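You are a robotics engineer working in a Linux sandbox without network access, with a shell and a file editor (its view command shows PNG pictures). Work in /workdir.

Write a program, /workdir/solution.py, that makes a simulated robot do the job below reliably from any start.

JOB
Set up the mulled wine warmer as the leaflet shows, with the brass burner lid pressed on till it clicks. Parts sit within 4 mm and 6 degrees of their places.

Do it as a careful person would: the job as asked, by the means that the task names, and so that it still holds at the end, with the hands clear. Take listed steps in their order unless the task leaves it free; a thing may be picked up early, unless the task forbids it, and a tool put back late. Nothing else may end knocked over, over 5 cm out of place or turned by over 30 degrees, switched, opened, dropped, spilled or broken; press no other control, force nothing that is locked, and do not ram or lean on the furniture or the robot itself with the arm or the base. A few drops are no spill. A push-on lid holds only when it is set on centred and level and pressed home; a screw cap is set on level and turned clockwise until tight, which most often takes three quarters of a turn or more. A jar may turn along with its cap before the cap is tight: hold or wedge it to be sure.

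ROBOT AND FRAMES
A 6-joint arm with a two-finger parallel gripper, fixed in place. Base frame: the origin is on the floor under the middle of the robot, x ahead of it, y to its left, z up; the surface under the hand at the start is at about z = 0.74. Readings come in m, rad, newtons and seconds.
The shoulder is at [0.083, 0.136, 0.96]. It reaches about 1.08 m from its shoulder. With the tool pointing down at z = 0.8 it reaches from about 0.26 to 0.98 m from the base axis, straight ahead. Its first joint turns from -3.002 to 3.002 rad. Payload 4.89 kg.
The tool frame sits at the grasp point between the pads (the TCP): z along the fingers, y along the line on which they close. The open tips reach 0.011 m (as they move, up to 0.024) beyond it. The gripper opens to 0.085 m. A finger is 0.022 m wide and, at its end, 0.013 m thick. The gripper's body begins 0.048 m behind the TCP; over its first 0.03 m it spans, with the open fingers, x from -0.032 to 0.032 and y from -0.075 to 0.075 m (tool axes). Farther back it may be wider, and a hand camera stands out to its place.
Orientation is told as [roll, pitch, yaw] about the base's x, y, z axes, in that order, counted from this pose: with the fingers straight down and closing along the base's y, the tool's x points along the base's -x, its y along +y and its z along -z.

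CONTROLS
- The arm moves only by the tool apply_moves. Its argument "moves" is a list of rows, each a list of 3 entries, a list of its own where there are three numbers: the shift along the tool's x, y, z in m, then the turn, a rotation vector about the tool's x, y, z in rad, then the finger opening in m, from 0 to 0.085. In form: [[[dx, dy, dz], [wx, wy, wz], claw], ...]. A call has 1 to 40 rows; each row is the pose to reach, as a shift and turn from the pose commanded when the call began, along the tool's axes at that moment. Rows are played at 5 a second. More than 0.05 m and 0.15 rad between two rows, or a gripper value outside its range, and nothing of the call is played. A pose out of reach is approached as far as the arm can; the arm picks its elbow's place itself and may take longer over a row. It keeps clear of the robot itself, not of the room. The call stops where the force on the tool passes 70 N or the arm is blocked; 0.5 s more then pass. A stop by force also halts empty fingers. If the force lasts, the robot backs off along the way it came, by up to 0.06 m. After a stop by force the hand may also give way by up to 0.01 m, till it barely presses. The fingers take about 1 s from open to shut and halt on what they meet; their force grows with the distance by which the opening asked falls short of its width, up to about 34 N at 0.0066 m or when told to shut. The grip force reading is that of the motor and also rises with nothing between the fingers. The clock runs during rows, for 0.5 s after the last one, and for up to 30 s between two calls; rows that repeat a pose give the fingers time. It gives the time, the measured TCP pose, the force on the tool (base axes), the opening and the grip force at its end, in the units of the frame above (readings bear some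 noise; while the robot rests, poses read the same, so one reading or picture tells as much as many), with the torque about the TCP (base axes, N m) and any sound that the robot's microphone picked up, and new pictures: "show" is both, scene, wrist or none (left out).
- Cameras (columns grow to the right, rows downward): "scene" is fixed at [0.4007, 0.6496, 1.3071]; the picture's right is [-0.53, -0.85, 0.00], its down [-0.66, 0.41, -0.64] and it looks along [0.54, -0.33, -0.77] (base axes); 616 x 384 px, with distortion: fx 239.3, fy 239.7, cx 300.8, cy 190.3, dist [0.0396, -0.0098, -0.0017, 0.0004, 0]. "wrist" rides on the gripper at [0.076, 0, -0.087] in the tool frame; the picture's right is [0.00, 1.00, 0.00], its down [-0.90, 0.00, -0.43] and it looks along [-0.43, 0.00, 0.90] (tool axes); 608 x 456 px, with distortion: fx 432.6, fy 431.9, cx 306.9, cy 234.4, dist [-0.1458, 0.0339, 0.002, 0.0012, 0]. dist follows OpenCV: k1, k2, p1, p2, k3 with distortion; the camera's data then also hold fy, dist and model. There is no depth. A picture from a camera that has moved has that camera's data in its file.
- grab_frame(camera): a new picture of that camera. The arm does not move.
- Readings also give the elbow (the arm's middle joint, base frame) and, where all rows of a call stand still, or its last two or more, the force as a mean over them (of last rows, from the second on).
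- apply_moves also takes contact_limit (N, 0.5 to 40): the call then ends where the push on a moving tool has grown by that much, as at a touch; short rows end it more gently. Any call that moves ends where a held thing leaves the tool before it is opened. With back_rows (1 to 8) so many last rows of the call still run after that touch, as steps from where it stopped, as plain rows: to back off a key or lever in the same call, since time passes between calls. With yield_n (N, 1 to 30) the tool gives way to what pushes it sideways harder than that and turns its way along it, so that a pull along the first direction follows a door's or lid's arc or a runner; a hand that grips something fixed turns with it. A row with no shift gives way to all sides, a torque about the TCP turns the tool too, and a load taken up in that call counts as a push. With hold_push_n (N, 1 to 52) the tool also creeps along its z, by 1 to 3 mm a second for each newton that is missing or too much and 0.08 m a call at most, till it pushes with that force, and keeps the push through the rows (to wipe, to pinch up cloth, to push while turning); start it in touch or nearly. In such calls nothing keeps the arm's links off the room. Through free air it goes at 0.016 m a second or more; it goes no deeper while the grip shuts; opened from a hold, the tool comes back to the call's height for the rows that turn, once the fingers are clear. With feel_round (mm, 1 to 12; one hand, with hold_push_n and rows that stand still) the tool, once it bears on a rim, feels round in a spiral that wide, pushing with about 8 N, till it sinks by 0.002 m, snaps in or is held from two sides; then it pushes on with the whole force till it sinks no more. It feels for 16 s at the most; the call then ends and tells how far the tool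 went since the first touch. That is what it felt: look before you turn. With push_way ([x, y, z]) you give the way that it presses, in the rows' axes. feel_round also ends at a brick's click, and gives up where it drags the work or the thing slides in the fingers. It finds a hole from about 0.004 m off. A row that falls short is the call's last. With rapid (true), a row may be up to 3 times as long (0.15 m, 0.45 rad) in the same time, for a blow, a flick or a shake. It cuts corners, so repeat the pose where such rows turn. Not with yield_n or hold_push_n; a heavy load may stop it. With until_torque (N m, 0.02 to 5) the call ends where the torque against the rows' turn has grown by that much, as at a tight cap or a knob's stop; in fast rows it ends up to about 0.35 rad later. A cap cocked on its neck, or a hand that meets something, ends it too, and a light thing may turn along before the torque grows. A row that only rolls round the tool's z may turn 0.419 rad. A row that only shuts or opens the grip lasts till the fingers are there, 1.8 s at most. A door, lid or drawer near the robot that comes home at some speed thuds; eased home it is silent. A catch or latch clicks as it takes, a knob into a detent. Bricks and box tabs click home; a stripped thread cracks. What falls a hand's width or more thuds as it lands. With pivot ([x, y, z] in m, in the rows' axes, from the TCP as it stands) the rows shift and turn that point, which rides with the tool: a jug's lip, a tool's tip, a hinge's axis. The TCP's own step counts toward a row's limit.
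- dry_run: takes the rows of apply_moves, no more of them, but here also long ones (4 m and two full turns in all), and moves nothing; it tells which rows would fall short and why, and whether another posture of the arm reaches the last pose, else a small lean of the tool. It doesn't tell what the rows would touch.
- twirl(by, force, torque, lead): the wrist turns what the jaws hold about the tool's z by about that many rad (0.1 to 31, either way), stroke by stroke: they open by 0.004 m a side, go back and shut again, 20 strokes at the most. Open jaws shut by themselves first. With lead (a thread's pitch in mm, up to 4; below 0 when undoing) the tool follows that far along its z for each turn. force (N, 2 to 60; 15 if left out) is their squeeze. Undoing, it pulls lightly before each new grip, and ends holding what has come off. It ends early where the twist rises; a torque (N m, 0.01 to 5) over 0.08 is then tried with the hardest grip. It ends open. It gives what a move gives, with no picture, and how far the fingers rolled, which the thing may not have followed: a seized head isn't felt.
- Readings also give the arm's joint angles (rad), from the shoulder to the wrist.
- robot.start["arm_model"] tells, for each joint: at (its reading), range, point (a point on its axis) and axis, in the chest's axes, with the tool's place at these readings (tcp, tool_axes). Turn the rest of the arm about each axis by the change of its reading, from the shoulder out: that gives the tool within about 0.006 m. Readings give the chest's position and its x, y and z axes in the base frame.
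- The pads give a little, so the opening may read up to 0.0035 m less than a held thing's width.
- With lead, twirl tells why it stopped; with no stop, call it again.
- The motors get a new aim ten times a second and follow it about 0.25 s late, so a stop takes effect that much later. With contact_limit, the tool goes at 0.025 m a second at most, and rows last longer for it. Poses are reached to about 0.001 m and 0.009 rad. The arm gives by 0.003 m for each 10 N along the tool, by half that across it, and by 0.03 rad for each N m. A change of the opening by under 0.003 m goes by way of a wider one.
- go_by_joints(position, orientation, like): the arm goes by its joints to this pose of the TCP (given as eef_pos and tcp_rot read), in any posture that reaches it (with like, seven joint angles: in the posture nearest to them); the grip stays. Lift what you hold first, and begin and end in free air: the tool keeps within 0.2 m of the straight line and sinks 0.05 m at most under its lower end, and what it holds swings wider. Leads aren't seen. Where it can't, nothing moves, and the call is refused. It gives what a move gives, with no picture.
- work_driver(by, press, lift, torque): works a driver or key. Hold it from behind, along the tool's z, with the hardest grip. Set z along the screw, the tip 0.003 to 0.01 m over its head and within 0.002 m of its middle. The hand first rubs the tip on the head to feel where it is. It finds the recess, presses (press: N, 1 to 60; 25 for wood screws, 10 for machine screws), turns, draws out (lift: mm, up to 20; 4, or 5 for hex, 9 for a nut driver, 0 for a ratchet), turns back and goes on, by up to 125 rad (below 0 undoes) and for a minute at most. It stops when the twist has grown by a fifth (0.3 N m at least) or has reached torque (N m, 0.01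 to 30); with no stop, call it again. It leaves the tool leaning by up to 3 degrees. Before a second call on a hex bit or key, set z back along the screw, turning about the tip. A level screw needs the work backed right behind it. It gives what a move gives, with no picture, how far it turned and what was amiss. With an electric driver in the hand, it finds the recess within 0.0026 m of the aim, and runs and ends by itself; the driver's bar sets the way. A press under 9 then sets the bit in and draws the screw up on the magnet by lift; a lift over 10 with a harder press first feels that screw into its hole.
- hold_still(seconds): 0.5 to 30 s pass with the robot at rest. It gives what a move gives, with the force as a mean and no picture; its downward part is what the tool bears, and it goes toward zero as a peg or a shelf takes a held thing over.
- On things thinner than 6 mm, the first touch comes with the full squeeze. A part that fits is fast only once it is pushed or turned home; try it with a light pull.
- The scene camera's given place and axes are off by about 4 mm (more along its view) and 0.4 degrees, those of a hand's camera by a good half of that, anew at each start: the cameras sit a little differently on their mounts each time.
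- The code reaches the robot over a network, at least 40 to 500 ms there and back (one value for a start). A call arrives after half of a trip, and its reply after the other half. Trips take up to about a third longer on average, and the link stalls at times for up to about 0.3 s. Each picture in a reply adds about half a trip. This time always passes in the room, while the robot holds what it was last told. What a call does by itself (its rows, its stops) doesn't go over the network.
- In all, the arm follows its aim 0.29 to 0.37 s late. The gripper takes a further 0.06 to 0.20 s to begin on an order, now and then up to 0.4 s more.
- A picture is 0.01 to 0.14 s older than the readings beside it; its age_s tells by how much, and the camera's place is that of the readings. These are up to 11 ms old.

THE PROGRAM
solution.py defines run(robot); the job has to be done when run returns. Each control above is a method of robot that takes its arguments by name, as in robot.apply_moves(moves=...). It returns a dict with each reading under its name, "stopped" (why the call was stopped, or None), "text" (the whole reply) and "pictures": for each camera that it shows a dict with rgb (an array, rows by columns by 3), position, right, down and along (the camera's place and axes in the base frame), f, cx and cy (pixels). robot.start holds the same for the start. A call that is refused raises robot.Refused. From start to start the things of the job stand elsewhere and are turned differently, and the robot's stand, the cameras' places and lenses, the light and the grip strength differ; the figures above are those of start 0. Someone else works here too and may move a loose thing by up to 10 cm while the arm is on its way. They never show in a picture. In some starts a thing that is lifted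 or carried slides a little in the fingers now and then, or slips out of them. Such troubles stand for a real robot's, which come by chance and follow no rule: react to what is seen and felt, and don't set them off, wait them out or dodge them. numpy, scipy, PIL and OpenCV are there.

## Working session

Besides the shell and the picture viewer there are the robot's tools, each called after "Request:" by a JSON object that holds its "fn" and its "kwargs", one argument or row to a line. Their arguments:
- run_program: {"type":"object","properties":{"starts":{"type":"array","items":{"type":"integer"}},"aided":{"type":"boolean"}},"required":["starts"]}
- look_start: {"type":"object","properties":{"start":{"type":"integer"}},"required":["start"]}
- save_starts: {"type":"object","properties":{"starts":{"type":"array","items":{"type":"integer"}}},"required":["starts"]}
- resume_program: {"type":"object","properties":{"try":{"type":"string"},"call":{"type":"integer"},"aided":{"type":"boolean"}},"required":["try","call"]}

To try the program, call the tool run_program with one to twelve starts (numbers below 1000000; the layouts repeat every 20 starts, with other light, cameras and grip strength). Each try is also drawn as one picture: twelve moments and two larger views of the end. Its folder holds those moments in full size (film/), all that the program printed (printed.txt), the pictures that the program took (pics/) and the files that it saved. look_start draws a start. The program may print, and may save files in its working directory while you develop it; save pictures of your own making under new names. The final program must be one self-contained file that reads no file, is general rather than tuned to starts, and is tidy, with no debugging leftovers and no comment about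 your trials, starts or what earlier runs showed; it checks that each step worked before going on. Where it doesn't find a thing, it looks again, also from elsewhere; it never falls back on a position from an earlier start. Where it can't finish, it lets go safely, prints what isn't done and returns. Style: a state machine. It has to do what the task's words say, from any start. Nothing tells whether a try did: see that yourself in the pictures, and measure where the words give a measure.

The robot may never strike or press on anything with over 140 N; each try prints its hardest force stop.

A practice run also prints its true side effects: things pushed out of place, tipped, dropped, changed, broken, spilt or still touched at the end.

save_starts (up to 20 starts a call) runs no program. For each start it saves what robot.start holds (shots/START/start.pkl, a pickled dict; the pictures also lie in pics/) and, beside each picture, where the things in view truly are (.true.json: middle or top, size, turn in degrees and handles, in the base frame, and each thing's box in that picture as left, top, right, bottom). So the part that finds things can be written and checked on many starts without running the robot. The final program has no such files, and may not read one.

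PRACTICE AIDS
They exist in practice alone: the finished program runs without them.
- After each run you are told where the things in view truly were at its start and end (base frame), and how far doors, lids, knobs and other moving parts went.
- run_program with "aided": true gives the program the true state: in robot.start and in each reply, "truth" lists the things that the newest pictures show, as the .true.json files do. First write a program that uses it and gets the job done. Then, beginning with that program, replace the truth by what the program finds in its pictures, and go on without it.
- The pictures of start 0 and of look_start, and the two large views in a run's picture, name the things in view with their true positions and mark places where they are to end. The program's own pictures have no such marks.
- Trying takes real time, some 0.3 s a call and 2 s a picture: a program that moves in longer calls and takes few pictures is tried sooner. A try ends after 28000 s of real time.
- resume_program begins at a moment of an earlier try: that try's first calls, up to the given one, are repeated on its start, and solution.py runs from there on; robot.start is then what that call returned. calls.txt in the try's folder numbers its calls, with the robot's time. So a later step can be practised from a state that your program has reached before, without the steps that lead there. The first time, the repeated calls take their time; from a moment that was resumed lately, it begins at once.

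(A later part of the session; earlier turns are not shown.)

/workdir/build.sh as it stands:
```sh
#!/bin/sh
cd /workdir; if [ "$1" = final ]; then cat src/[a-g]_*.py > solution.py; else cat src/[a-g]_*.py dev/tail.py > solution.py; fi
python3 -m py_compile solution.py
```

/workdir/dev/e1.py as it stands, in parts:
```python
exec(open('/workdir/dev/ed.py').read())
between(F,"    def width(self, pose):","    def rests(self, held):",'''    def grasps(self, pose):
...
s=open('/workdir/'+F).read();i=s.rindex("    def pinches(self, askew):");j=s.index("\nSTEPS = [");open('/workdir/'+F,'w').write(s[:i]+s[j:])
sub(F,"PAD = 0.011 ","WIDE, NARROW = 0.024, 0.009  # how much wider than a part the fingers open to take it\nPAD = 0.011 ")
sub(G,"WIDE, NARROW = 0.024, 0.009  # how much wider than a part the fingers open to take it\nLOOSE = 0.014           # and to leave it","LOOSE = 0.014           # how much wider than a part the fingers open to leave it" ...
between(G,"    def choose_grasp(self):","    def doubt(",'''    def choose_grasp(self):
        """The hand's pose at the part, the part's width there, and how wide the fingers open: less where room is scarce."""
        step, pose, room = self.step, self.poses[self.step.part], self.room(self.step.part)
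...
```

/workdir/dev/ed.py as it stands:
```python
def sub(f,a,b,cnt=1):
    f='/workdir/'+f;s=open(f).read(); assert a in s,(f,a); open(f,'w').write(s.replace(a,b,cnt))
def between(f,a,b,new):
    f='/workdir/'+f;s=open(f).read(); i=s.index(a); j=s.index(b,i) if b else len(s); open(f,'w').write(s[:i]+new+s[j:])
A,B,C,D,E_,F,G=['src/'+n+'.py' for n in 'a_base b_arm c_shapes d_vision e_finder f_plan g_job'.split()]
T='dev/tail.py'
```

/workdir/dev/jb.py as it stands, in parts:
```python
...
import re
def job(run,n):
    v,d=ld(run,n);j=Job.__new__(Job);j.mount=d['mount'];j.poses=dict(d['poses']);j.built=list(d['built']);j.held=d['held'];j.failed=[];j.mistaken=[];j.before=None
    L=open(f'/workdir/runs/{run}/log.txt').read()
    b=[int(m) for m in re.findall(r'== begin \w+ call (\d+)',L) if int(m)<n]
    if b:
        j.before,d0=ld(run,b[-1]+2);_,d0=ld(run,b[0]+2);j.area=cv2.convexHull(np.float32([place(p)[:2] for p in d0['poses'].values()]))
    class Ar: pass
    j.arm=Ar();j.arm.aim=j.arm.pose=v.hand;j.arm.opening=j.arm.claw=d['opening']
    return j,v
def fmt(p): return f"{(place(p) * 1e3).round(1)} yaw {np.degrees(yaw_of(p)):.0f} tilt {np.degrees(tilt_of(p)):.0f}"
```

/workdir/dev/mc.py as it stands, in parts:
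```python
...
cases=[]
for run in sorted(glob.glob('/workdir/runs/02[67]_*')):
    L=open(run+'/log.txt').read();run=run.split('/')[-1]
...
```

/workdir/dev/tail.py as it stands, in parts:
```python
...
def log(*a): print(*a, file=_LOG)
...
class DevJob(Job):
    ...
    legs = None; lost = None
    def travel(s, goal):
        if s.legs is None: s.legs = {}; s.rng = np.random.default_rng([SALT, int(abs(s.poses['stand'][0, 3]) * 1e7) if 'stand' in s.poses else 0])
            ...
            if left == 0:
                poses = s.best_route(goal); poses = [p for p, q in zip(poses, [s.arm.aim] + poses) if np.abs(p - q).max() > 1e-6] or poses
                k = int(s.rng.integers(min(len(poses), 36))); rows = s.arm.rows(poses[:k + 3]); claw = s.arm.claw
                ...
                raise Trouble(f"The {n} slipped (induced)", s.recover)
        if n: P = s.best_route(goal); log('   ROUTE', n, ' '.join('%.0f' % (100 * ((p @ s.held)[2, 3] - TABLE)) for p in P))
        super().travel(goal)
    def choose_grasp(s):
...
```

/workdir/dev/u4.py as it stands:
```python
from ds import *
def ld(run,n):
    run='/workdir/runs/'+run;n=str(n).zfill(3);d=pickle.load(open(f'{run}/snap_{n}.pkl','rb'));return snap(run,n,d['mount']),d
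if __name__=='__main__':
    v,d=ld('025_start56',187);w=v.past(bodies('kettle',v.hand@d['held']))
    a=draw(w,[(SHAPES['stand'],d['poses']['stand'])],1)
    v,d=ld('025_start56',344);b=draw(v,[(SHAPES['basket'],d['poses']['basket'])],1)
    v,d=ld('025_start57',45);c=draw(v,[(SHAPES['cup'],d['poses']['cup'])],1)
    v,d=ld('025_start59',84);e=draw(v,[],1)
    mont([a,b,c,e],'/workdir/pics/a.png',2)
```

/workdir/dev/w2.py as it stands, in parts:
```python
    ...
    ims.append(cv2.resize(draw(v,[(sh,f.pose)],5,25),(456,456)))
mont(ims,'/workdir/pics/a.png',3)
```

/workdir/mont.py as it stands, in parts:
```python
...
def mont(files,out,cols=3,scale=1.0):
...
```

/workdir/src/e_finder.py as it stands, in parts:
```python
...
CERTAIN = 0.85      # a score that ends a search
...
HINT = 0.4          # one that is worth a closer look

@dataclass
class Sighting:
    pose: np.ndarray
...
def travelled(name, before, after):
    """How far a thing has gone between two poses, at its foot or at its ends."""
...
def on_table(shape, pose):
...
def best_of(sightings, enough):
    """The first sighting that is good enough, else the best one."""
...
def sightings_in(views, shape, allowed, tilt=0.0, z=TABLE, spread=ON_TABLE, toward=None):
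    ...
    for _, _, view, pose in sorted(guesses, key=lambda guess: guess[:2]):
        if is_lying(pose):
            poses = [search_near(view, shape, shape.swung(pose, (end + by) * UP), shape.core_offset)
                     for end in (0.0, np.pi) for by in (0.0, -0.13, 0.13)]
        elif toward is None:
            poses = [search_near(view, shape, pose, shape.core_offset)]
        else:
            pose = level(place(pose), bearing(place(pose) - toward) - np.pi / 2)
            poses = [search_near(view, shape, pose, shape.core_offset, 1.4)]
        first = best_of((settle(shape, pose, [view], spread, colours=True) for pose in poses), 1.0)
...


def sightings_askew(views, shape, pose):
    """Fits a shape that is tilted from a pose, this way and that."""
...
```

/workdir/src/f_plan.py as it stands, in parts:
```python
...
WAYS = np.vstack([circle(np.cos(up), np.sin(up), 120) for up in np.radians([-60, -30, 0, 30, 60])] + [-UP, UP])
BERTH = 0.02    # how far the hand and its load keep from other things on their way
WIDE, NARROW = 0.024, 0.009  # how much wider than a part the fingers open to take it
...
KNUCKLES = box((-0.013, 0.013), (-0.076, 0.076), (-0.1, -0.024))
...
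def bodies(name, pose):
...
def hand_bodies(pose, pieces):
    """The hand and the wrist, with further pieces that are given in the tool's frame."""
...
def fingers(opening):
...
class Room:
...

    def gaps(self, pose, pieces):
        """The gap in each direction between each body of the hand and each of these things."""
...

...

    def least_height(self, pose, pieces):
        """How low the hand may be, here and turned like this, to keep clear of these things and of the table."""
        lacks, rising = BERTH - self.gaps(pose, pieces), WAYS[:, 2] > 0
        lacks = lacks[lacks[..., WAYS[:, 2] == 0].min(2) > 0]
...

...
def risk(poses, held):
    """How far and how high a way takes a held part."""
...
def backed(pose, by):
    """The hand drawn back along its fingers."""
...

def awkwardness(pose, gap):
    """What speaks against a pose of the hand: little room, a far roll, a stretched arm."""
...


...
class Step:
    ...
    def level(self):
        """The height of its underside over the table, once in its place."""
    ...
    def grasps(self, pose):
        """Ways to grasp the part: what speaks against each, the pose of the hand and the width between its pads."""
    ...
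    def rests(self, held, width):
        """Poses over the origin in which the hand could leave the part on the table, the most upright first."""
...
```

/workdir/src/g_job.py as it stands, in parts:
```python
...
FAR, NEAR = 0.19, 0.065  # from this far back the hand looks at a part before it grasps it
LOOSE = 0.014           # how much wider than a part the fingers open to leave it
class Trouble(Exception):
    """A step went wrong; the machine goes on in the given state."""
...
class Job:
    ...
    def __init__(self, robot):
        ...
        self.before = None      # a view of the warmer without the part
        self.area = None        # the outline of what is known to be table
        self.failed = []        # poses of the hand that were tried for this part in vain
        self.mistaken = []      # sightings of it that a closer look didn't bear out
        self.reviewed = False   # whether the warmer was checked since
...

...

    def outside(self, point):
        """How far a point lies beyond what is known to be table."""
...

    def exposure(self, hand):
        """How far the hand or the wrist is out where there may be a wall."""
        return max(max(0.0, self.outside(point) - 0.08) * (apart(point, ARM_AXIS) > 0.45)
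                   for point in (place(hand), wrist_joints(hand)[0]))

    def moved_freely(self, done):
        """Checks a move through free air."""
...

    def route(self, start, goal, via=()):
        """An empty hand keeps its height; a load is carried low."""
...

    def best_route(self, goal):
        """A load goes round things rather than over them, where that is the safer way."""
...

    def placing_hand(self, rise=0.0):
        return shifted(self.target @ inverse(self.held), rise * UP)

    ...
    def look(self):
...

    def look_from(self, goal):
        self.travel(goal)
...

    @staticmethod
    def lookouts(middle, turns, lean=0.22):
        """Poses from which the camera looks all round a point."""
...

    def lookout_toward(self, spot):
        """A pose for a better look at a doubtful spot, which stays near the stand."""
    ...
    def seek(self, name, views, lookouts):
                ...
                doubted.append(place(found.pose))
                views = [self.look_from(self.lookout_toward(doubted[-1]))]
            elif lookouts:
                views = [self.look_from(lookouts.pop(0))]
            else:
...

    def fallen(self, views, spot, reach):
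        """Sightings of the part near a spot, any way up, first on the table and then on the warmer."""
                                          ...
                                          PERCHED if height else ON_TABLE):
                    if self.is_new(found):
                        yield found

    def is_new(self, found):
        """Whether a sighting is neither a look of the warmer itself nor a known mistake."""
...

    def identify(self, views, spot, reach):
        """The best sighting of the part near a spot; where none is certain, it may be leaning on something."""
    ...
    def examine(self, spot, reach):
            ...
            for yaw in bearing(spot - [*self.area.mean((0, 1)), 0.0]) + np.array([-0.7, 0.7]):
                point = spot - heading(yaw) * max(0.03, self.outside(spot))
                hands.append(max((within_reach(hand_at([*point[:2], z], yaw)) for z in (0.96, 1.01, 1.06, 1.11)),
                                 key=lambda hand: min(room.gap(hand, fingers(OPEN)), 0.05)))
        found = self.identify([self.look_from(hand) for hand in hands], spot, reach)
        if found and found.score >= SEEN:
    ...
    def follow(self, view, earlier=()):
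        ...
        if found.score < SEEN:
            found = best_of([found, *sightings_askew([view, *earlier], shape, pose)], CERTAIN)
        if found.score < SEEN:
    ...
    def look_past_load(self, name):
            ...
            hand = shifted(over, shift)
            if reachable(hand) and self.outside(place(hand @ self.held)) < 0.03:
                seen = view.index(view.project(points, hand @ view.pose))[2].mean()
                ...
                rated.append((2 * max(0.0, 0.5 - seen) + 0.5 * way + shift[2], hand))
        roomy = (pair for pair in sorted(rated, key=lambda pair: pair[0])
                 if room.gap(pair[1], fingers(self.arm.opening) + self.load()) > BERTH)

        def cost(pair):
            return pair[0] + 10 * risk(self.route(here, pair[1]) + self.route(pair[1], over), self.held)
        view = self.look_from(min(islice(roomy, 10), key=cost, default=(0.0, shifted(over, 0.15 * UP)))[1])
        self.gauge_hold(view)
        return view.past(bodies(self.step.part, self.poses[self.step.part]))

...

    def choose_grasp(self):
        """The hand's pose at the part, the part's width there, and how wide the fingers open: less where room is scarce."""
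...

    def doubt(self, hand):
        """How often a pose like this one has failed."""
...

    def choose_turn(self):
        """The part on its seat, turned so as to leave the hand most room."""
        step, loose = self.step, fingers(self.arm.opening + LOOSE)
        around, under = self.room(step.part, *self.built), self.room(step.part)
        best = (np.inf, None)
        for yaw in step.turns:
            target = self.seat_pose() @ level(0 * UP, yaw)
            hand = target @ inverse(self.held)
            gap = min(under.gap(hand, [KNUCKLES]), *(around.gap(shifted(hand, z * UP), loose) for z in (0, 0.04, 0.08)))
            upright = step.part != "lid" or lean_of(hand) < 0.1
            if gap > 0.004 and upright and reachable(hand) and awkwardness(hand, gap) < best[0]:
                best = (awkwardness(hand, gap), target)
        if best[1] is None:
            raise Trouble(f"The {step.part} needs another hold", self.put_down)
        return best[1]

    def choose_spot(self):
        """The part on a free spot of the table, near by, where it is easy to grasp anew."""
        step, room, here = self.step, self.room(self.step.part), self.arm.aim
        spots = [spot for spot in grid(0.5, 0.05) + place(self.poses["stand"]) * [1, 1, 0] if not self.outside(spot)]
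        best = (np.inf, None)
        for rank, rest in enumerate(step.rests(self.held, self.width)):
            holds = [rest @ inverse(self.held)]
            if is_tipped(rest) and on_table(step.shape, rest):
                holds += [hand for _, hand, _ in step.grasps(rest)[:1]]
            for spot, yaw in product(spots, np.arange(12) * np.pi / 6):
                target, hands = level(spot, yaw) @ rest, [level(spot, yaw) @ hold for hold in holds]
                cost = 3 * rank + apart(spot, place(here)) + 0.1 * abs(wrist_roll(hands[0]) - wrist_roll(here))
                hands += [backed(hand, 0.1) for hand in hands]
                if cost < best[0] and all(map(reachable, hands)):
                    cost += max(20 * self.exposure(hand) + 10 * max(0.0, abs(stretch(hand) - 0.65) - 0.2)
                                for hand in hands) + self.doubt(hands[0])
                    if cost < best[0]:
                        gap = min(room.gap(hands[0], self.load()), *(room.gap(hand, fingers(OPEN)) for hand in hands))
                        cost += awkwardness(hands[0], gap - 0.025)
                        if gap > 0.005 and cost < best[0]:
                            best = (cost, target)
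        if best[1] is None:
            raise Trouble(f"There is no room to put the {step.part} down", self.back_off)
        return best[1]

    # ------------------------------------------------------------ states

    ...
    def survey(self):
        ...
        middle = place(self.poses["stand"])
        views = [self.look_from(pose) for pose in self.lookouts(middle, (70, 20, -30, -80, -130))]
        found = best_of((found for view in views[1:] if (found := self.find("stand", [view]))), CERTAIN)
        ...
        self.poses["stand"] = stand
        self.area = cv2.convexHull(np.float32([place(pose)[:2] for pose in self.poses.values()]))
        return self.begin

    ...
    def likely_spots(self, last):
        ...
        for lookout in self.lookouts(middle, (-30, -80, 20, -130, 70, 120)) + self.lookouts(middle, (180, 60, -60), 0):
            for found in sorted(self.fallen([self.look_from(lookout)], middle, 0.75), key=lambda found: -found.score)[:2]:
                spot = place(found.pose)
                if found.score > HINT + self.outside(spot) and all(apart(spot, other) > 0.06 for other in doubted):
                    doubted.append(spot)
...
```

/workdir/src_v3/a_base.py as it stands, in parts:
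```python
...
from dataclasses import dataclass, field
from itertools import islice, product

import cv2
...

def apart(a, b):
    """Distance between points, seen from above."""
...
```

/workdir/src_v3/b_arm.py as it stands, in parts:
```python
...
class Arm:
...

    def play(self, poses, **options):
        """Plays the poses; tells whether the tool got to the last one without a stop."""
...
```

View /workdir/runs/033_start322/film.png

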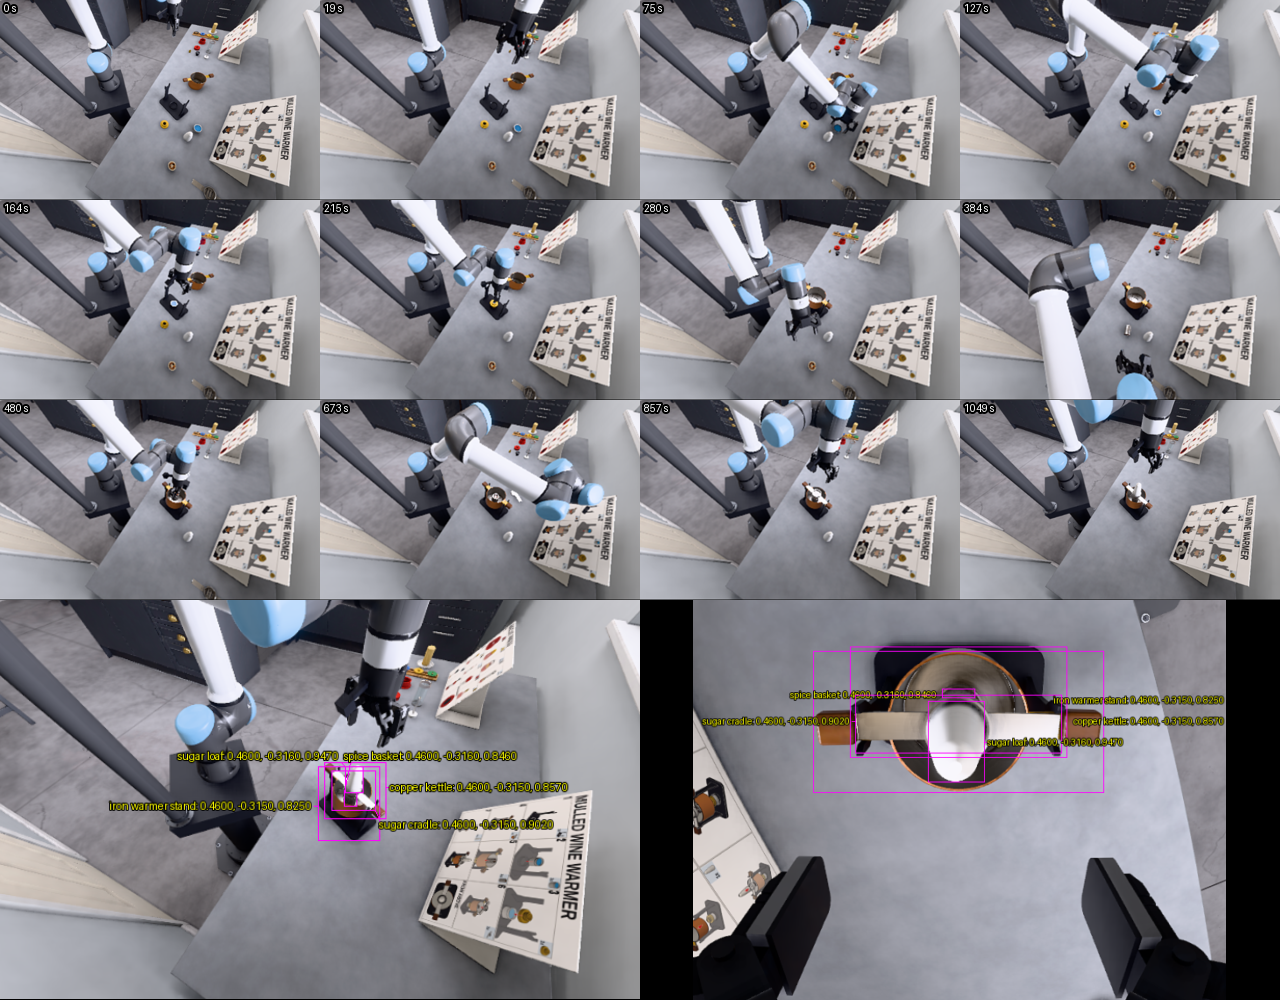

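```bash
cd /workdir; cat > /tmp/e.py <<'E'
exec(open('/workdir/dev/ed.py').read())
sub(A,"from itertools import islice, product\n","from heapq import heapify, heappop, heappush\nfrom itertools import chain, islice, product\n")
sub(B,'''    def play(self, poses, **options):''','''    def can_play(self, poses):
        """Asks, without moving, whether the arm would get through the poses."""
        some = poses[::-int(np.ceil(len(poses) / self.ROWS))][::-1]
        return "would fall short" not in self.robot.dry_run(moves=self.rows(some))["text"]

    def play(self, poses, **options):''')
sub(F,'''@dataclass
class Step:''','''def cheapest(options, further):
    """From (cost, option) pairs, the options in the order of their full cost.

    further gives the rest of an option's cost, and is called only where that matters.
    """
    queue = [(cost, number, False, option) for number, (cost, option) in enumerate(options)]
    heapify(queue)
    while queue:
        cost, number, rated, option = heappop(queue)
        if rated:
            yield option
        elif (more := further(option)) < np.inf:
            heappush(queue, (cost + more, number, True, option))


@dataclass
class Step:''')
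between(F,"        if is_lying(pose):\n            for yaw in bearing","            return\n",'''        if is_lying(pose):
            along = level(place(pose), bearing(pose[:3, 2])) @ nudge([0, 0, 0, 0, tilt_of(pose) - np.pi / 2, 0])
            for yaw in (0.0, np.pi):
                for roll in (0.0, 0.15, -0.15, 0.3, -0.3):
                    yield along @ level([height, 0, 0], yaw) @ nudge([0, 0, 0, roll, 0, 0]), width, 4 * abs(roll)
                if length + WIDE < OPEN:
                    yield along @ level([length / 2, 0, 0], yaw + np.pi / 2), length, 0.5
''')
between(G,"    def exposure(self, hand):","    def moved_freely",'''    def exposure(self, hand):
        """What speaks against a pose with the hand or the wrist out where there may be a wall."""
        beyond = max(self.outside(point) * (apart(point, ARM_AXIS) > 0.45) for point in (place(hand), wrist_joints(hand)[0]))
        return (max(0.0, beyond - 0.08) / 0.04) ** 2

''')
between(G,"    def route(self, start, goal, via=()):","    def placing_hand",'''    def route(self, *corners, lowest=TABLE):
        room = self.room() if self.held is None else self.room(self.step.part)
        pieces = fingers(max(self.arm.claw, self.arm.opening)) + self.load()
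        return room.route([*corners[:-1], within_reach(corners[-1])], pieces, lowest)

    def routes(self, goal):
        """Ways to a pose, the best first. An empty hand stays high; a load goes low, and round things where it can."""
        start = self.arm.aim
        if self.held is None:
            heights = sorted((start[2, 3], goal[2, 3]), reverse=True)
            return (self.route(start, goal, lowest=max(z, 1.12 * ("leaflet" not in self.poses))) for z in heights)
        line, aside = path(start, goal), heading(bearing(place(goal) - place(start)) + np.pi / 2)
        vias = [shifted(line[len(line) * k // 3], by * aside) for k in (1, 2) for by in (-0.14, -0.07, 0.07, 0.14)]
        detours = [self.route(start, via, goal) for via in vias
                   if apart(place(start), place(goal)) > 0.15 and self.outside(place(via)) < 0.02 and reachable(via)]
        return iter(sorted([self.route(start, goal), *detours], key=lambda poses: risk(poses, self.held)))

    def travel(self, *goals):
        """Goes to the first of these poses that the arm can get to; if it is stopped, it comes back the way it went."""
        arm, start = self.arm, self.arm.aim
        routes = chain.from_iterable(map(self.routes, goals))
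        best = next(routes)
        poses = next(filter(arm.can_play, chain([best], routes)), best)
        done = arm.play(poses, **(dict(contact_limit=15) if self.exposure(poses[-1]) > 0.25 else {}))
        if not done and (self.held is None or arm.holds):
            reached = np.argmin([np.abs(pose - arm.aim).max() for pose in poses])
            arm.play(through(arm.aim, poses[:reached][::-1] + [start]))
            self.failed.append(self.hand)
        self.moved_freely(done)

''')
between(G,"    def look_from(self, goal):","    @staticmethod",'''    def look_from(self, *goals):
        self.travel(*goals)
        return self.look()

    def look_about(self, goal):
        """A view from a pose or, where the robot's own body bars that, from nearer to the space ahead of it."""
        inward, room = ([0.55, 0.0, 0.0] - place(goal)) * [1, 1, 0], self.room()
        others = [shifted(goal, share * inward) for share in (0.15, 0.3, 0.45, 0.6)]
        for hand in others:
            hand[2, 3] = max(hand[2, 3], room.least_height(hand, fingers(OPEN)))
        return self.look_from(goal, *others)

''')
sub(G,"views = [self.look_from(self.lookout_toward(doubted[-1]))]","views = [self.look_about(self.lookout_toward(doubted[-1]))]")
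sub(G,"views = [self.look_from(lookouts.pop(0))]","views = [self.look_about(lookouts.pop(0))]")
sub(G,"self.identify([self.look_from(hand) for hand in hands], spot, reach)","self.identify([self.look_about(hand) for hand in hands], spot, reach)")
sub(G,"views = [self.look_from(pose) for pose in self.lookouts(","views = [self.look_about(pose) for pose in self.lookouts(")
sub(G,"self.fallen([self.look_from(lookout)]","self.fallen([self.look_about(lookout)]")
between(G,"        roomy = (pair for pair in sorted(rated","        self.gauge_hold(view)\n",'''        roomy = (pair for pair in sorted(rated, key=lambda pair: pair[0])
                 if room.gap(pair[1], fingers(self.arm.opening) + self.load()) > BERTH)
        hands = cheapest(islice(roomy, 10), lambda hand: 10 * risk(self.route(here, hand) + self.route(hand, over), self.held))
        view = self.look_from(*islice(hands, 3), shifted(over, 0.15 * UP))
''')
between(G,"    def choose_grasp(self):","    def doubt(",'''    def first_in_reach(self, options, hands, lack):
        """The first option whose poses of the hand the arm can get through, else the very first."""
        barred, first = [], next(options, None)
        if first is None:
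            raise lack
        for option in islice(chain([first], options), 200):
            start, *further = map(within_reach, hands(option))
            forearm = wrist_joints(start)[2]
            if all(np.linalg.norm(forearm - other) > 0.03 for other in barred):
                if any(self.arm.can_play(poses + through(start, further)) for poses in islice(self.routes(start), 2)):
                    return option
                barred.append(forearm)
        return first

    def choose_grasp(self):
        """The hand's pose at the part, the part's width there, and the fingers' opening: less where room is scarce."""
        step, pose, room = self.step, self.poses[self.step.part], self.room(self.step.part)

        def crowding(grasp):
            hand, pieces = grasp[0], fingers(grasp[2])
            if room.gap(hand, pieces) < 0.001:
                return np.inf
            load = bodies(step.part, inverse(hand) @ pose)
            coming = [within_reach(backed(hand, by)) for by in (0.0, 0.02, 0.045, 0.075, 0.11, 0.15, FAR)]
            leaving = [within_reach(shifted(backed(hand, 0.045), z * UP)) for z in (0.0, 0.04, 0.08, 0.12)]
            return tightness(min(*(room.gap(on, pieces) for on in coming), *(room.gap(on, pieces + load) for on in leaving)))

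        options = []
        for cost, hand, width in step.grasps(pose):
            if reachable(hand) and reachable(backed(hand, NEAR)):
                cost += self.doubt(hand) + self.exposure(backed(hand, FAR)) + awkwardness(backed(hand, NEAR))
                options += [(cost, (hand, width, width + WIDE)), (cost + 0.8, (hand, width, width + NARROW))]
        return self.first_in_reach(cheapest(options, crowding), lambda grasp: [backed(grasp[0], FAR), grasp[0]],
                                   Trouble(f"There is no room to grasp the {step.part}", self.search))

''')
between(G,"    def choose_turn(self):","    # ------------------------------------------------------------ states",'''    def choose_turn(self):
        """The part on its seat, turned so as to leave the hand most room."""
        step, loose = self.step, fingers(self.arm.opening + LOOSE)
        around, under = self.room(step.part, *self.built), self.room(step.part)

        def crowding(hand):
            gaps = [under.gap(hand, [KNUCKLES])] + [around.gap(shifted(hand, z * UP), loose) for z in (0.0, 0.04, 0.08)]
            return tightness(min(gaps), 0.004)

        hands = [self.seat_pose() @ level(0 * UP, yaw) @ inverse(self.held) for yaw in step.turns]
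        options = [(awkwardness(hand), hand) for hand in hands
                   if reachable(hand) and (step.part != "lid" or lean_of(hand) < 0.1)]
        return self.first_in_reach(cheapest(options, crowding), lambda hand: [shifted(hand, 0.07 * UP), hand],
                                   Trouble(f"The {step.part} needs another hold", self.put_down)) @ self.held

    def choose_spot(self):
        """The part on a free spot of the table, near by, where it is easy to grasp anew."""
        step, room, here = self.step, self.room(self.step.part), self.arm.aim
        spots = [spot for spot in grid(0.5, 0.05) + place(self.poses["stand"]) * [1, 1, 0] if not self.outside(spot)]

        def crowding(hands):
            if not all(map(reachable, hands)):
                return np.inf
            gap = min(room.gap(hands[0], self.load()), *(room.gap(hand, fingers(OPEN)) for hand in hands))
            strain = max(self.exposure(hand) + 10 * max(0.0, abs(stretch(hand) - 0.65) - 0.2) for hand in hands)
            return strain + tightness(gap - 0.025, -0.02) + awkwardness(hands[0]) + self.doubt(hands[0])

        options = []
        for rank, rest in enumerate(step.rests(self.held, self.width)):
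            holds = [rest @ inverse(self.held), backed(rest @ inverse(self.held), 0.1)]
            if is_tipped(rest) and on_table(step.shape, rest):
                holds += [backed(hand, by) for _, hand, _ in step.grasps(rest)[:1] for by in (FAR, 0.0)]
            for spot, yaw in product(spots, np.arange(12) * np.pi / 6):
                hands = [level(spot, yaw) @ hold for hold in holds]
                cost = 3 * rank + apart(spot, place(here)) + 0.1 * abs(wrist_roll(hands[0]) - wrist_roll(here))
                options.append((cost, hands))
        return self.first_in_reach(cheapest(options, crowding), lambda hands: hands,
                                   Trouble(f"There is no room to put the {step.part} down", self.back_off))[0] @ self.held

''')
between(F,"def awkwardness(pose, gap):","def cheapest",'''def awkwardness(pose):
    """What speaks against a pose of the hand: a far roll, a stretched arm."""
    return 0.06 * wrist_roll(pose) ** 2 + 10 * max(0.0, stretch(pose) - 0.95)


def tightness(gap, least=0.001):
    """What speaks against a gap between the hand and other things."""
    return 40 * max(0.0, 0.025 - gap) + 100 * max(0.0, 0.008 - gap) if gap > least else np.inf


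''')
sub(T,"def travel(s, goal):","def travel(s, goal, *more):")
sub(T,"poses = s.best_route(goal);","poses = next(s.routes(goal));")
sub(T,"        if n: P = s.best_route(goal); log('   ROUTE', n, ' '.join('%.0f' % (100 * ((p @ s.held)[2, 3] - TABLE)) for p in P))\n","")
sub(T,"super().travel(goal)","super().travel(goal, *more)")
sub(T,"            else:\n                opts","            elif k == 'dry_run':\n                if 'short' in o['text']: log('   DRY', len(kw['moves']), o['text'][:150])\n            else:\n                opts")
sub('dev/jb.py',"    return j,v","    j.arm.can_play=lambda poses: True\n    return j,v")
E
python3 /tmp/e.py; ./build.sh; cd dev; time python3 mc.py basket:1.5708,loaf:1.63,cradle:0 1 v
```

```text
{('basket:1.5708', 'ok'): 20, ('cradle:0', 'ok'): 18, ('loaf:1.63', 'ok'): 17} 53 s
real	0m53.974s
user	0m53.373s
sys	0m0.514s
```

```bash
cd /workdir; cat > /tmp/e.py <<'E'
exec(open('/workdir/dev/ed.py').read())
sub(B,'''        return "would fall short" not in self.robot.dry_run(moves=self.rows(some))["text"]
''','''        try:
            return "would fall short" not in self.robot.dry_run(moves=self.rows(some))["text"]
        except self.robot.Refused:
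            return False
''')
sub('dev/jb.py',"j.before,d0=ld(run,b[-1]+2);_,d0=ld(run,b[0]+2)","j.before,d0=ld(run,after(run,b[-1]));_,d0=ld(run,after(run,b[0]))")
sub('dev/jb.py',"def job(","def after(run,n): return min(k for k in (int(f[-7:-4]) for f in glob.glob(f'/workdir/runs/{run}/snap_*')) if k>n)\ndef job(")
E
python3 /tmp/e.py; ./build.sh
```

```text
(no output)
```

Request:
{"fn": "run_program", "kwargs": {
  "starts": [322,325,326,330],
  "aided": true
}}

```text
start 322: the program ran to its end; ended at 1106 s after 574 calls; force stops 0; side effects: none; picture: runs/035_start322/film.png
truly, at the start (base frame, m): iron warmer stand middle [0.46, -0.315, 0.825], turned -70.0 degrees; fuel cup middle [0.532, -0.521, 0.757], turned -125.0 degrees; copper kettle middle [0.714, -0.186, 0.784], turned 172.0 degrees; spice basket middle [0.298, -0.653, 0.769], turned -130.0 degrees; sugar cradle middle [0.43, -0.813, 0.748], turned 128.0 degrees; sugar loaf middle [0.451, -0.547, 0.791], turned -126.0 degrees; brass burner lid middle [0.349, -0.423, 0.751], turned 143.0 degrees
truly, at the end (base frame, m): iron warmer stand middle [0.46, -0.315, 0.825], turned -70.0 degrees; copper kettle middle [0.46, -0.315, 0.857], turned 110.0 degrees; spice basket middle [0.46, -0.313, 0.846], turned -139.0 degrees; sugar cradle middle [0.46, -0.315, 0.902], turned 109.0 degrees; sugar loaf middle [0.461, -0.316, 0.947], turned -96.0 degrees
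The cup was turned over (induced).
The cup was set down for a new hold.
The cup was set down for a new hold.
The basket was turned over (induced).
The basket isn't between the fingers.
There is no room to grasp the basket.
The basket was set down for a new hold.
The cradle was turned over (induced).
The cradle was set down for a new hold.
The loaf was turned over (induced).
The loaf was set down for a new hold.
The mulled wine warmer is set up.

start 325: the program ran to its end; ended at 1992 s after 886 calls; force stops 0; side effects: none; picture: runs/035_start325/film.png
truly, at the start (base frame, m): iron warmer stand middle [0.291, -0.568, 0.825], turned -66.0 degrees; fuel cup middle [0.11, -0.388, 0.757], turned 154.0 degrees; copper kettle middle [0.56, -0.489, 0.784], turned -139.0 degrees; spice basket middle [0.099, -0.747, 0.769], turned 27.0 degrees; sugar cradle middle [0.025, -0.633, 0.748], turned 157.0 degrees; sugar loaf middle [-0.123, -0.765, 0.791], turned -18.0 degrees; brass burner lid middle [0.057, -0.504, 0.751], turned 77.0 degrees
truly, at the end (base frame, m): 
The cup has moved.
The cup was turned over (induced).
The cup was set down for a new hold.
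The cup was set down for a new hold.
The arm didn't get where it was sent.
The basket was turned over (induced).
The arm didn't get where it was sent.
The fingers didn't get round the basket.
The basket slipped out of the fingers.
The basket slipped out of the fingers.
The arm didn't get where it was sent.
The basket was set down for a new hold.
The cradle was turned over (induced).
The cradle was set down for a new hold.
The cradle was set down for a new hold.
The cradle was set down for a new hold.
The cradle was set down for a new hold.
The cradle was set down for a new hold.
The cradle was set down for a new hold.
The cradle was set down for a new hold.
The cradle was set down for a new hold.
The cradle was set down for a new hold.
Not done: the sugar cradle across the kettle; the sugar loaf in the cradle.

start 326: the program ran to its end; ended at 989 s after 583 calls; force stops 0; side effects: none; picture: runs/035_start326/film.png
truly, at the start (base frame, m): iron warmer stand middle [0.542, -0.333, 0.825], turned -39.0 degrees; fuel cup middle [0.386, -0.435, 0.757], turned -47.0 degrees; copper kettle middle [0.768, -0.192, 0.784], turned 66.0 degrees; spice basket middle [0.315, -0.497, 0.769], turned -136.0 degrees; sugar cradle middle [0.315, -0.627, 0.748], turned 37.0 degrees; sugar loaf middle [0.568, -0.533, 0.791], turned -27.0 degrees; brass burner lid middle [0.47, -0.658, 0.751], turned 141.0 degrees
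truly, at the end (base frame, m): iron warmer stand middle [0.542, -0.333, 0.825], turned -39.0 degrees; fuel cup middle [0.542, -0.332, 0.767], turned -80.0 degrees; copper kettle middle [0.542, -0.332, 0.857], turned 141.0 degrees; spice basket middle [0.543, -0.331, 0.846], turned -33.0 degrees; sugar cradle middle [0.542, -0.333, 0.902], turned 141.0 degrees; sugar loaf middle [0.543, -0.332, 0.947], turned -62.0 degrees; leaflet middle [0.813, -0.535, 0.873], turned -135.0 degrees
The cup has moved.
The cup was turned over (induced).
The basket was turned over (induced).
The basket was set down for a new hold.
The basket was set down for a new hold.
The cradle was turned over (induced).
The cradle was set down for a new hold.
The cradle was set down for a new hold.
The loaf was turned over (induced).
The loaf was set down for a new hold.
The mulled wine warmer is set up.

start 330: the program ran to its end; ended at 915 s after 558 calls; force stops 0; side effects: none; picture: runs/035_start330/film.png
truly, at the start (base frame, m): iron warmer stand middle [0.481, -0.387, 0.825], turned 129.0 degrees; fuel cup middle [0.349, -0.563, 0.757], turned 142.0 degrees; copper kettle middle [0.739, -0.286, 0.784], turned -142.0 degrees; spice basket middle [0.489, -0.581, 0.769], turned 64.0 degrees; sugar cradle middle [0.253, -0.521, 0.748], turned 46.0 degrees; sugar loaf middle [0.619, -0.522, 0.791], turned -16.0 degrees; brass burner lid middle [0.286, -0.688, 0.751], turned 9.0 degrees
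truly, at the end (base frame, m): iron warmer stand middle [0.481, -0.387, 0.825], turned 129.0 degrees; fuel cup middle [0.481, -0.386, 0.767], turned 124.0 degrees; copper kettle middle [0.481, -0.386, 0.857], turned 129.0 degrees; spice basket middle [0.482, -0.386, 0.846], turned 79.0 degrees; sugar cradle middle [0.481, -0.386, 0.902], turned -51.0 degrees; sugar loaf middle [0.482, -0.387, 0.947], turned 85.0 degrees; brass burner lid middle [0.481, -0.386, 0.789], turned -22.0 degrees
The cup was turned over (induced).
The cup isn't between the fingers.
The cup has moved.
The lid slipped out of the fingers.
The basket was turned over (induced).
The basket was set down for a new hold.
The basket was set down for a new hold.
The cradle slipped out of the fingers.
The cradle slipped out of the fingers.
The loaf was turned over (induced).
The loaf was set down for a new hold.
The mulled wine warmer is set up.
```

```bash
cd /workdir; grep -E "GRASP|ASIDE|FOUND|SHORT|TROUBLE|blocked|DRY" runs/035_start325/log.txt | sed 's/joints allow.*//; s/F=.*g=[0-9.]* //; s/TRUE/T/; s/  */ /g' | awk '/DRY/{d++; next} {if(d) printf "(%d dry) ", d; d=0; print}' | cut -c1-215 | sed -n '9,62p'
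```

```text
!! TROUBLE The cup was set down for a new hold
 FOUND cup [ 49. -558.9 763. ] yaw -120.2 tilt 91.3 T [0.041, -0.574] foot 0.731 yaw -30.0 tilt 90
(4 dry)  GRASP cup lean 0.82 roll -0.30 width 47.8 claw 71.8
 ASIDE cup [ 141.2 -417.9 740. ] yaw -150.0 tilt 0.0
!! TROUBLE The cup was set down for a new hold
(10 dry)  #154 apply_moves n=37 t=364.6 p=[0.1694, -0.4109, 0.9606] r=[0.045, -0.375, -0.651] [-1.857, -0.227, 0.0, 2.328, 2.196, 1.204, -1.197] SHORT m can: row 21 (row 21: the arm would meet the robot's body; shor
!! TROUBLE The arm didn't get where it was sent
(20 dry)  FOUND cup [ 144.1 -415.5 740. ] yaw 6.1 tilt 0.0 T [0.144, -0.416] foot 0.74 yaw -76.0 tilt 0
 GRASP cup lean 0.00 roll 0.00 width 47.8 claw 71.8
 GRASP lid lean 0.00 roll 0.00 width 31.6 claw 55.6
 GRASP kettle lean 0.00 roll -0.00 width 5.2 claw 29.2
 GRASP basket lean 0.60 roll 0.00 width 39.7 claw 63.7
(2 dry)  ASIDE basket [ 157.4 -389.9 789.4] yaw -120.0 tilt 85.9
!! TROUBLE The basket was turned over (induced)
(10 dry)  FOUND basket [ 167.1 -430.2 763.3] yaw -124.4 tilt 93.3 T [0.151, -0.456] foot 0.732 yaw -33.0 tilt 90
(18 dry)  GRASP basket lean 0.38 roll -0.06 width 58.3 claw 82.3
(2 dry)  #375 apply_moves n=9 t=810.2 p=[0.129, -0.4166, 0.9593] r=[-0.024, 0.202, 2.466] [-1.848, -0.18, 0.0, 2.25, 2.128, 1.375, 1.972] SHORT arm can: row 5 (row 5: the arm would meet the robot's body; short by 0.
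!! TROUBLE The arm didn't get where it was sent
(12 dry)  GRASP basket lean 0.78 roll -0.30 width 39.0 claw 63.0
!! TROUBLE The fingers didn't get round the basket
 GRASP basket lean 0.73 roll 0.00 width 39.0 claw 63.0
!! TROUBLE The basket slipped out of the fingers
(20 dry)  FOUND basket [ 151.6 -447. 760. ] yaw -124.7 tilt 90.0 T [0.135, -0.471] foot 0.733 yaw -34.0 tilt 90
 GRASP basket lean 0.75 roll 0.00 width 39.0 claw 63.0
!! TROUBLE The basket slipped out of the fingers
(10 dry)  #468 apply_moves n=26 t=990.8 p=[0.0864, -0.5473, 0.9604] r=[0.007, 0.66, -2.45] [-1.918, 0.443, 0.0, 1.485, 1.342, 1.248, 0.438] SHORT arm can: row 6 (row 6: the arm would meet the robot's body; short by 
!! TROUBLE The arm didn't get where it was sent
 FOUND basket [ 146.7 -457.7 760. ] yaw -125.2 tilt 90.0 T [0.13, -0.482] foot 0.732 yaw -35.0 tilt 90
 GRASP basket lean 1.05 roll 0.00 width 39.0 claw 63.0
 ASIDE basket [ -8.8 -717.9 740. ] yaw -120.0 tilt 0.0
!! TROUBLE The basket was set down for a new hold
 FOUND basket [ -8.6 -719.8 740. ] yaw -18.6 tilt 0.0 T [-0.009, -0.72] foot 0.74 yaw -64.0 tilt 0
 GRASP basket lean 0.00 roll 0.00 width 39.7 claw 63.7
 GRASP cradle lean 0.60 roll 0.00 width 54.7 claw 78.7
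 ASIDE cradle [ 199. -717.9 852.9] yaw 0.0 tilt 106.0
!! TROUBLE The cradle was turned over (induced)
 FOUND cradle [ 142.2 -719.9 757.3] yaw 5.4 tilt 180.0 T [0.142, -0.72] foot 0.74 yaw 5.0 tilt 180
 GRASP cradle lean 0.00 roll -0.00 width 23.4 claw 47.4
 ASIDE cradle [ 91.2 -467.9 757.3] yaw 60.0 tilt 180.0
!! TROUBLE The cradle was set down for a new hold
 FOUND cradle [ 90.6 -467.7 757.3] yaw 60.2 tilt 180.0 T [0.09, -0.468] foot 0.74 yaw 60.0 tilt 180
(2 dry)  GRASP cradle lean 0.00 roll 0.00 width 54.7 claw 78.7
 ASIDE cradle [ 91.2 -467.9 757.3] yaw 60.0 tilt 180.0
!! TROUBLE The cradle was set down for a new hold
 FOUND cradle [ 91.3 -467.9 757.3] yaw 60.2 tilt 180.0 
 GRASP cradle lean 0.52 roll 0.00 width 54.7 claw 78.7
(6 dry)  ASIDE cradle [ 91.2 -467.9 757.3] yaw 60.0 tilt 180.0
!! TROUBLE The cradle was set down for a new hold
 FOUND cradle [ 90.6 -467.2 757.3] yaw 59.7 tilt 180.0 T [0.09, -0.467] foot 0.74 yaw 60.0 tilt 180
(2 dry)  GRASP cradle lean 0.00 roll 0.00 width 54.7 claw 78.7
 ASIDE cradle [ 91.2 -467.9 757.3] yaw 60.0 tilt 180.0
!! TROUBLE The cradle was set down for a new hold
 FOUND cradle [ 90.8 -468.8 757.3] yaw 60.1 tilt 180.0 T [0.091, -0.469] foot 0.74 yaw 60.0 tilt 180
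(2 dry)  GRASP cradle lean 0.00 roll 0.00 width 54.7 claw 78.7
```

```bash
cd /workdir; sed -n '/roll -0.30 width 39.0/,/roll 0.00 width 39.7/p' runs/035_start325/log.txt | grep -vE "settle|DRY|look$" | sed 's/joints allow.*//; s/TRUE/T/; s/  */ /g; s/apply_moves//' | cut -c1-190 | grep -B7 -E "didn't get round|slipped" | head -40; sed -n '/basket was turned/,/no room/p' runs/035_start322/log.txt | grep -E "FOUND|FOLLOW|GRASP|TROUBLE" | cut -c1-150
```

```text
 GRASP basket lean 0.78 roll -0.30 width 39.0 claw 63.0
 #392  n=22 t=831.2 p=[0.1175, -0.5951, 0.9089] r=[-0.398, 0.698, -2.4] F=[0.2, 0.2, 0.3] op=0.0853 g=0.0 
 FOLLOW basket True [ 167.6 -430.3 756.8] yaw -123.4 tilt 88.9 T [0.151, -0.456] foot 0.732 yaw -33.0 tilt 90
 #394  n=5 t=834.1 p=[0.1416, -0.5037, 0.8215] r=[-0.372, 0.623, -2.389] F=[0.1, -0.6, 0.8] op=0.063 g=0.0 
 FOLLOW basket True [ 167.8 -429.8 756.3] yaw -125.2 tilt 93.0 T [0.151, -0.456] foot 0.732 yaw -33.0 tilt 90
== grasp basket call 395 cpu 236
 #396  n=15 {'contact_limit': 5} t=839.0 p=[0.1499, -0.4655, 0.7718] r=[-0.394, 0.684, -2.41] F=[-0.4, 0.6, -0.1] op=0.063 g=0.2 STOP stopped in row 15: the force on the tool changed by as m
!! TROUBLE The fingers didn't get round the basket
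--
 #403  n=5 t=855.2 p=[0.1258, -0.4947, 0.8226] r=[-0.005, 0.67, -2.154] F=[-0.3, -1.2, -0.1] op=0.0629 g=0.1 
 FOLLOW basket True [ 166.5 -430.5 758.1] yaw -122.7 tilt 89.3 T [0.151, -0.456] foot 0.732 yaw -33.0 tilt 90
== grasp basket call 404 cpu 238
 #405  n=14 {'contact_limit': 5} t=860.1 p=[0.1475, -0.4607, 0.7713] r=[-0.005, 0.663, -2.145] F=[-0.9, -1.0, 0.4] op=0.0629 g=0.1 
 #406  n=2 t=861.6 p=[0.1467, -0.4616, 0.7714] r=[-0.005, 0.661, -2.145] F=[0.2, -0.8, -0.3] op=0.0629 g=0.1 
 #408  n=2 t=865.0 p=[0.1466, -0.4616, 0.7713] r=[0.005, 0.665, -2.14] F=[0.01, 0.13, 0.45] op=0.0396 g=6.7 
 #409  n=5 t=867.1 p=[0.1316, -0.4853, 0.8056] r=[0.003, 0.669, -2.141] F=[0.9, 0.0, 0.3] op=0.0371 g=0.0 
!! TROUBLE The basket slipped out of the fingers
--
 FOLLOW basket True [ 151.4 -446.9 760. ] yaw -124.2 tilt 90.0 T [0.135, -0.471] foot 0.733 yaw -34.0 tilt 90
 #450  n=5 t=965.3 p=[0.1065, -0.5151, 0.8161] r=[-0.002, 0.752, -2.169] F=[-0.1, 0.0, -0.4] op=0.063 g=0.1 
 FOLLOW basket True [ 151.1 -446.5 760. ] yaw -123.9 tilt 90.0 T [0.135, -0.471] foot 0.733 yaw -34.0 tilt 90
== grasp basket call 451 cpu 292
 #452  n=15 {'contact_limit': 5} t=970.6 p=[0.1301, -0.4774, 0.768] r=[-0.003, 0.752, -2.161] F=[0.3, 0.1, 0.4] op=0.063 g=0.1 
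 #454  n=2 t=973.9 p=[0.1299, -0.4774, 0.7682] r=[-0.003, 0.752, -2.163] F=[-0.07, 0.21, -0.03] op=0.0399 g=6.9 
 #455  n=5 t=976.9 p=[0.1128, -0.5035, 0.8007] r=[-0.002, 0.749, -2.161] F=[0.4, -0.2, -0.1] op=0.0367 g=0.1 STOP stopped in row 5: the held thing left the tool; the commanded pose is now th
!! TROUBLE The basket slipped out of the fingers
!! TROUBLE The basket was turned over (induced)
   FOUND basket [ 362.  -423.5  775.3] yaw -125.2 tilt 102.3  TRUE [0.346, -0.452] foot 0.735 yaw 149.0 tilt 90
   GRASP basket lean 0.21 roll 0.21 width 58.3 claw 82.3
   FOLLOW basket True [ 362.2 -425.8  751.4] yaw -121.2 tilt 94.5  TRUE [0.346, -0.452] foot 0.735 yaw 149.0 tilt 90
   FOLLOW basket True [ 364.7 -426.7  747.8] yaw -120.5 tilt 94.0  TRUE [0.346, -0.452] foot 0.735 yaw 149.0 tilt 90
!! TROUBLE The basket isn't between the fingers
!! TROUBLE There is no room to grasp the basket
```

```bash
cd /workdir; cat > /tmp/e.py <<'E'
exec(open('/workdir/dev/ed.py').read())
between(F,"    def gaps(self, pose, pieces):","    def least_height",'''    def gaps(self, others):
        """The gap in each direction between each of some other bodies and each of these things."""
        return np.array([(body @ WAYS.T).min(0) for body in others])[:, None] - self.extents

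    def gap_to(self, others):
        return self.gaps(others).max(2).min(initial=1.0)

    def gap(self, pose, pieces):
        return self.gap_to(hand_bodies(pose, pieces))

''')
sub(F,"BERTH - self.gaps(pose, pieces), WAYS","BERTH - self.gaps(hand_bodies(pose, pieces)), WAYS")
sub(A,'''def apart(a, b):''','''def outline_of(points):
    return cv2.convexHull(np.float32(np.vstack(points)[:, :2]))


def beyond(outline, point):
    """How far a point lies outside an outline; below 0 inside it."""
    return -cv2.pointPolygonTest(outline, tuple(point[:2]), True)


def apart(a, b):''')
between(G,"    def outside(self, point):","    def moved_freely",'''    def exposure(self, hand):
        """What speaks against a pose with the hand or the wrist out where there may be a wall."""
        if self.space is None:
            return 0.0
        out = max(beyond(self.space, point) for point in (place(hand), wrist_joints(hand)[0]))
        return (max(0.0, out - 0.05) / 0.04) ** 2

''')
sub(G,"        self.area = None        # the outline of what is known to be table\n","        self.area = None        # the outline of what is known to be table\n        self.space = None       # and of where there is no wall\n")
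sub(G,"self.outside(place(via)) < 0.02","beyond(self.area, place(via)) < 0")
sub(G,"max(0.03, self.outside(spot))","max(0.03, beyond(self.area, spot) + 0.03)")
sub(G,"self.outside(place(hand @ self.held)) < 0.03","beyond(self.area, place(hand @ self.held)) < 0")
sub(G,"spots = [spot for spot in grid(0.5, 0.05) + place(self.poses[\"stand\"]) * [1, 1, 0] if not self.outside(spot)]","spots = grid(0.5, 0.05) + place(self.poses[\"stand\"]) * [1, 1, 0]\n        spots = [spot for spot in spots if beyond(self.area, spot) < -0.03]")
sub(G,"cost = 3 * rank + apart(spot, place(here)) + 0.1 * abs(wrist_roll(hands[0]) - wrist_roll(here))\n                options.append((cost, hands))","way = apart(spot, place(here)) + 0.1 * abs(wrist_roll(hands[0]) - wrist_roll(here))\n                options.append((3 * rank + way + 2 * max(0.0, abs(bearing(spot)) - 1.0), hands))")
sub(G,"        self.area = cv2.convexHull(np.float32([place(pose)[:2] for pose in self.poses.values()]))\n",'''        corners = [body for name, pose in self.poses.items() for body in bodies(name, pose)]
        self.area = outline_of(corners)
        self.space = outline_of([*corners, self.robot.start["eef_pos"], box((0.0, 0.3), (-0.3, 0.3), [0.0])])
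''')
sub(G,"found.score > HINT + self.outside(spot) and","found.score > HINT + max(0.0, beyond(self.area, spot)) and")
between(G,"    def is_new(self, found):","    def identify",'''    def is_credible(self, found):
        """Whether a sighting is no known mistake and, if it is off the table, leans on something and wasn't there before."""
        step, pose = self.step, found.pose
        if not on_table(step.shape, pose):
            if self.room(step.part).gap_to(bodies(step.part, pose)) > 0.012:
                return False
            if self.before and agreement(self.before, step.shape, pose, True)[0] > found.score - 0.25:
                return False
        return all(travelled(step.part, pose, other) > 0.008 for other in self.mistaken)

''')
s=open('/workdir/'+G).read().replace("self.is_new","self.is_credible");open('/workdir/'+G,'w').write(s)
sub(G,"best_of([found, *sightings_askew([view, *earlier], shape, pose)], CERTAIN)","best_of([found, *filter(self.is_credible, sightings_askew([view, *earlier], shape, pose))], CERTAIN)")
sub('dev/jb.py',"j.area=cv2.convexHull(np.float32([place(p)[:2] for p in d0['poses'].values()]))","C=[b for k,p in d0['poses'].items() for b in bodies(k,p)];j.area=outline_of(C);j.space=outline_of([*C,[.55,0,0],box((0.0, 0.3), (-0.3, 0.3), [0.0])])")
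E
python3 /tmp/e.py; grep -n "outside" src/*.py; ./build.sh; cd dev; cat > w3.py <<'E'
from jb import *
import matplotlib; matplotlib.use('Agg')
E
python3 w3.py 2>&1 | tail -1; cat > w3.py <<'E'
from jb import *
ims=[]
for run in sorted(glob.glob('/workdir/runs/02[67]_*')):
    run=run.split('/')[-1];L=open(f'/workdir/runs/{run}/log.txt').read();n=int(re.search(r'== begin \w+ call (\d+)',L)[1]);j,v=job(run,after(run,n))
    im=np.full((260,260,3),255,np.uint8);P=lambda p:(np.column_stack([130-np.asarray(p)[...,1].ravel()*125,220-np.asarray(p)[...,0].ravel()*170*125/170])).astype(np.int32)
    for o,c in ((j.space,(255,200,200)),(j.area,(200,255,200))): cv2.fillConvexPoly(im,P(o[:,0]),c)
    for k,p in j.poses.items():
        for b in bodies(k,p): cv2.fillConvexPoly(im,cv2.convexHull(P(b)),(90,90,90))
    cv2.circle(im,(130,220),5,(0,0,255),-1);cv2.putText(im,run[-3:],(5,15),0,.5,0);ims.append(im)
mont(ims,'/workdir/pics/a.png',5)
E
python3 w3.py
```

```text
src/a_base.py:112:    """How far a point lies outside an outline; below 0 inside it."""
ModuleNotFoundError: No module named 'matplotlib'
```

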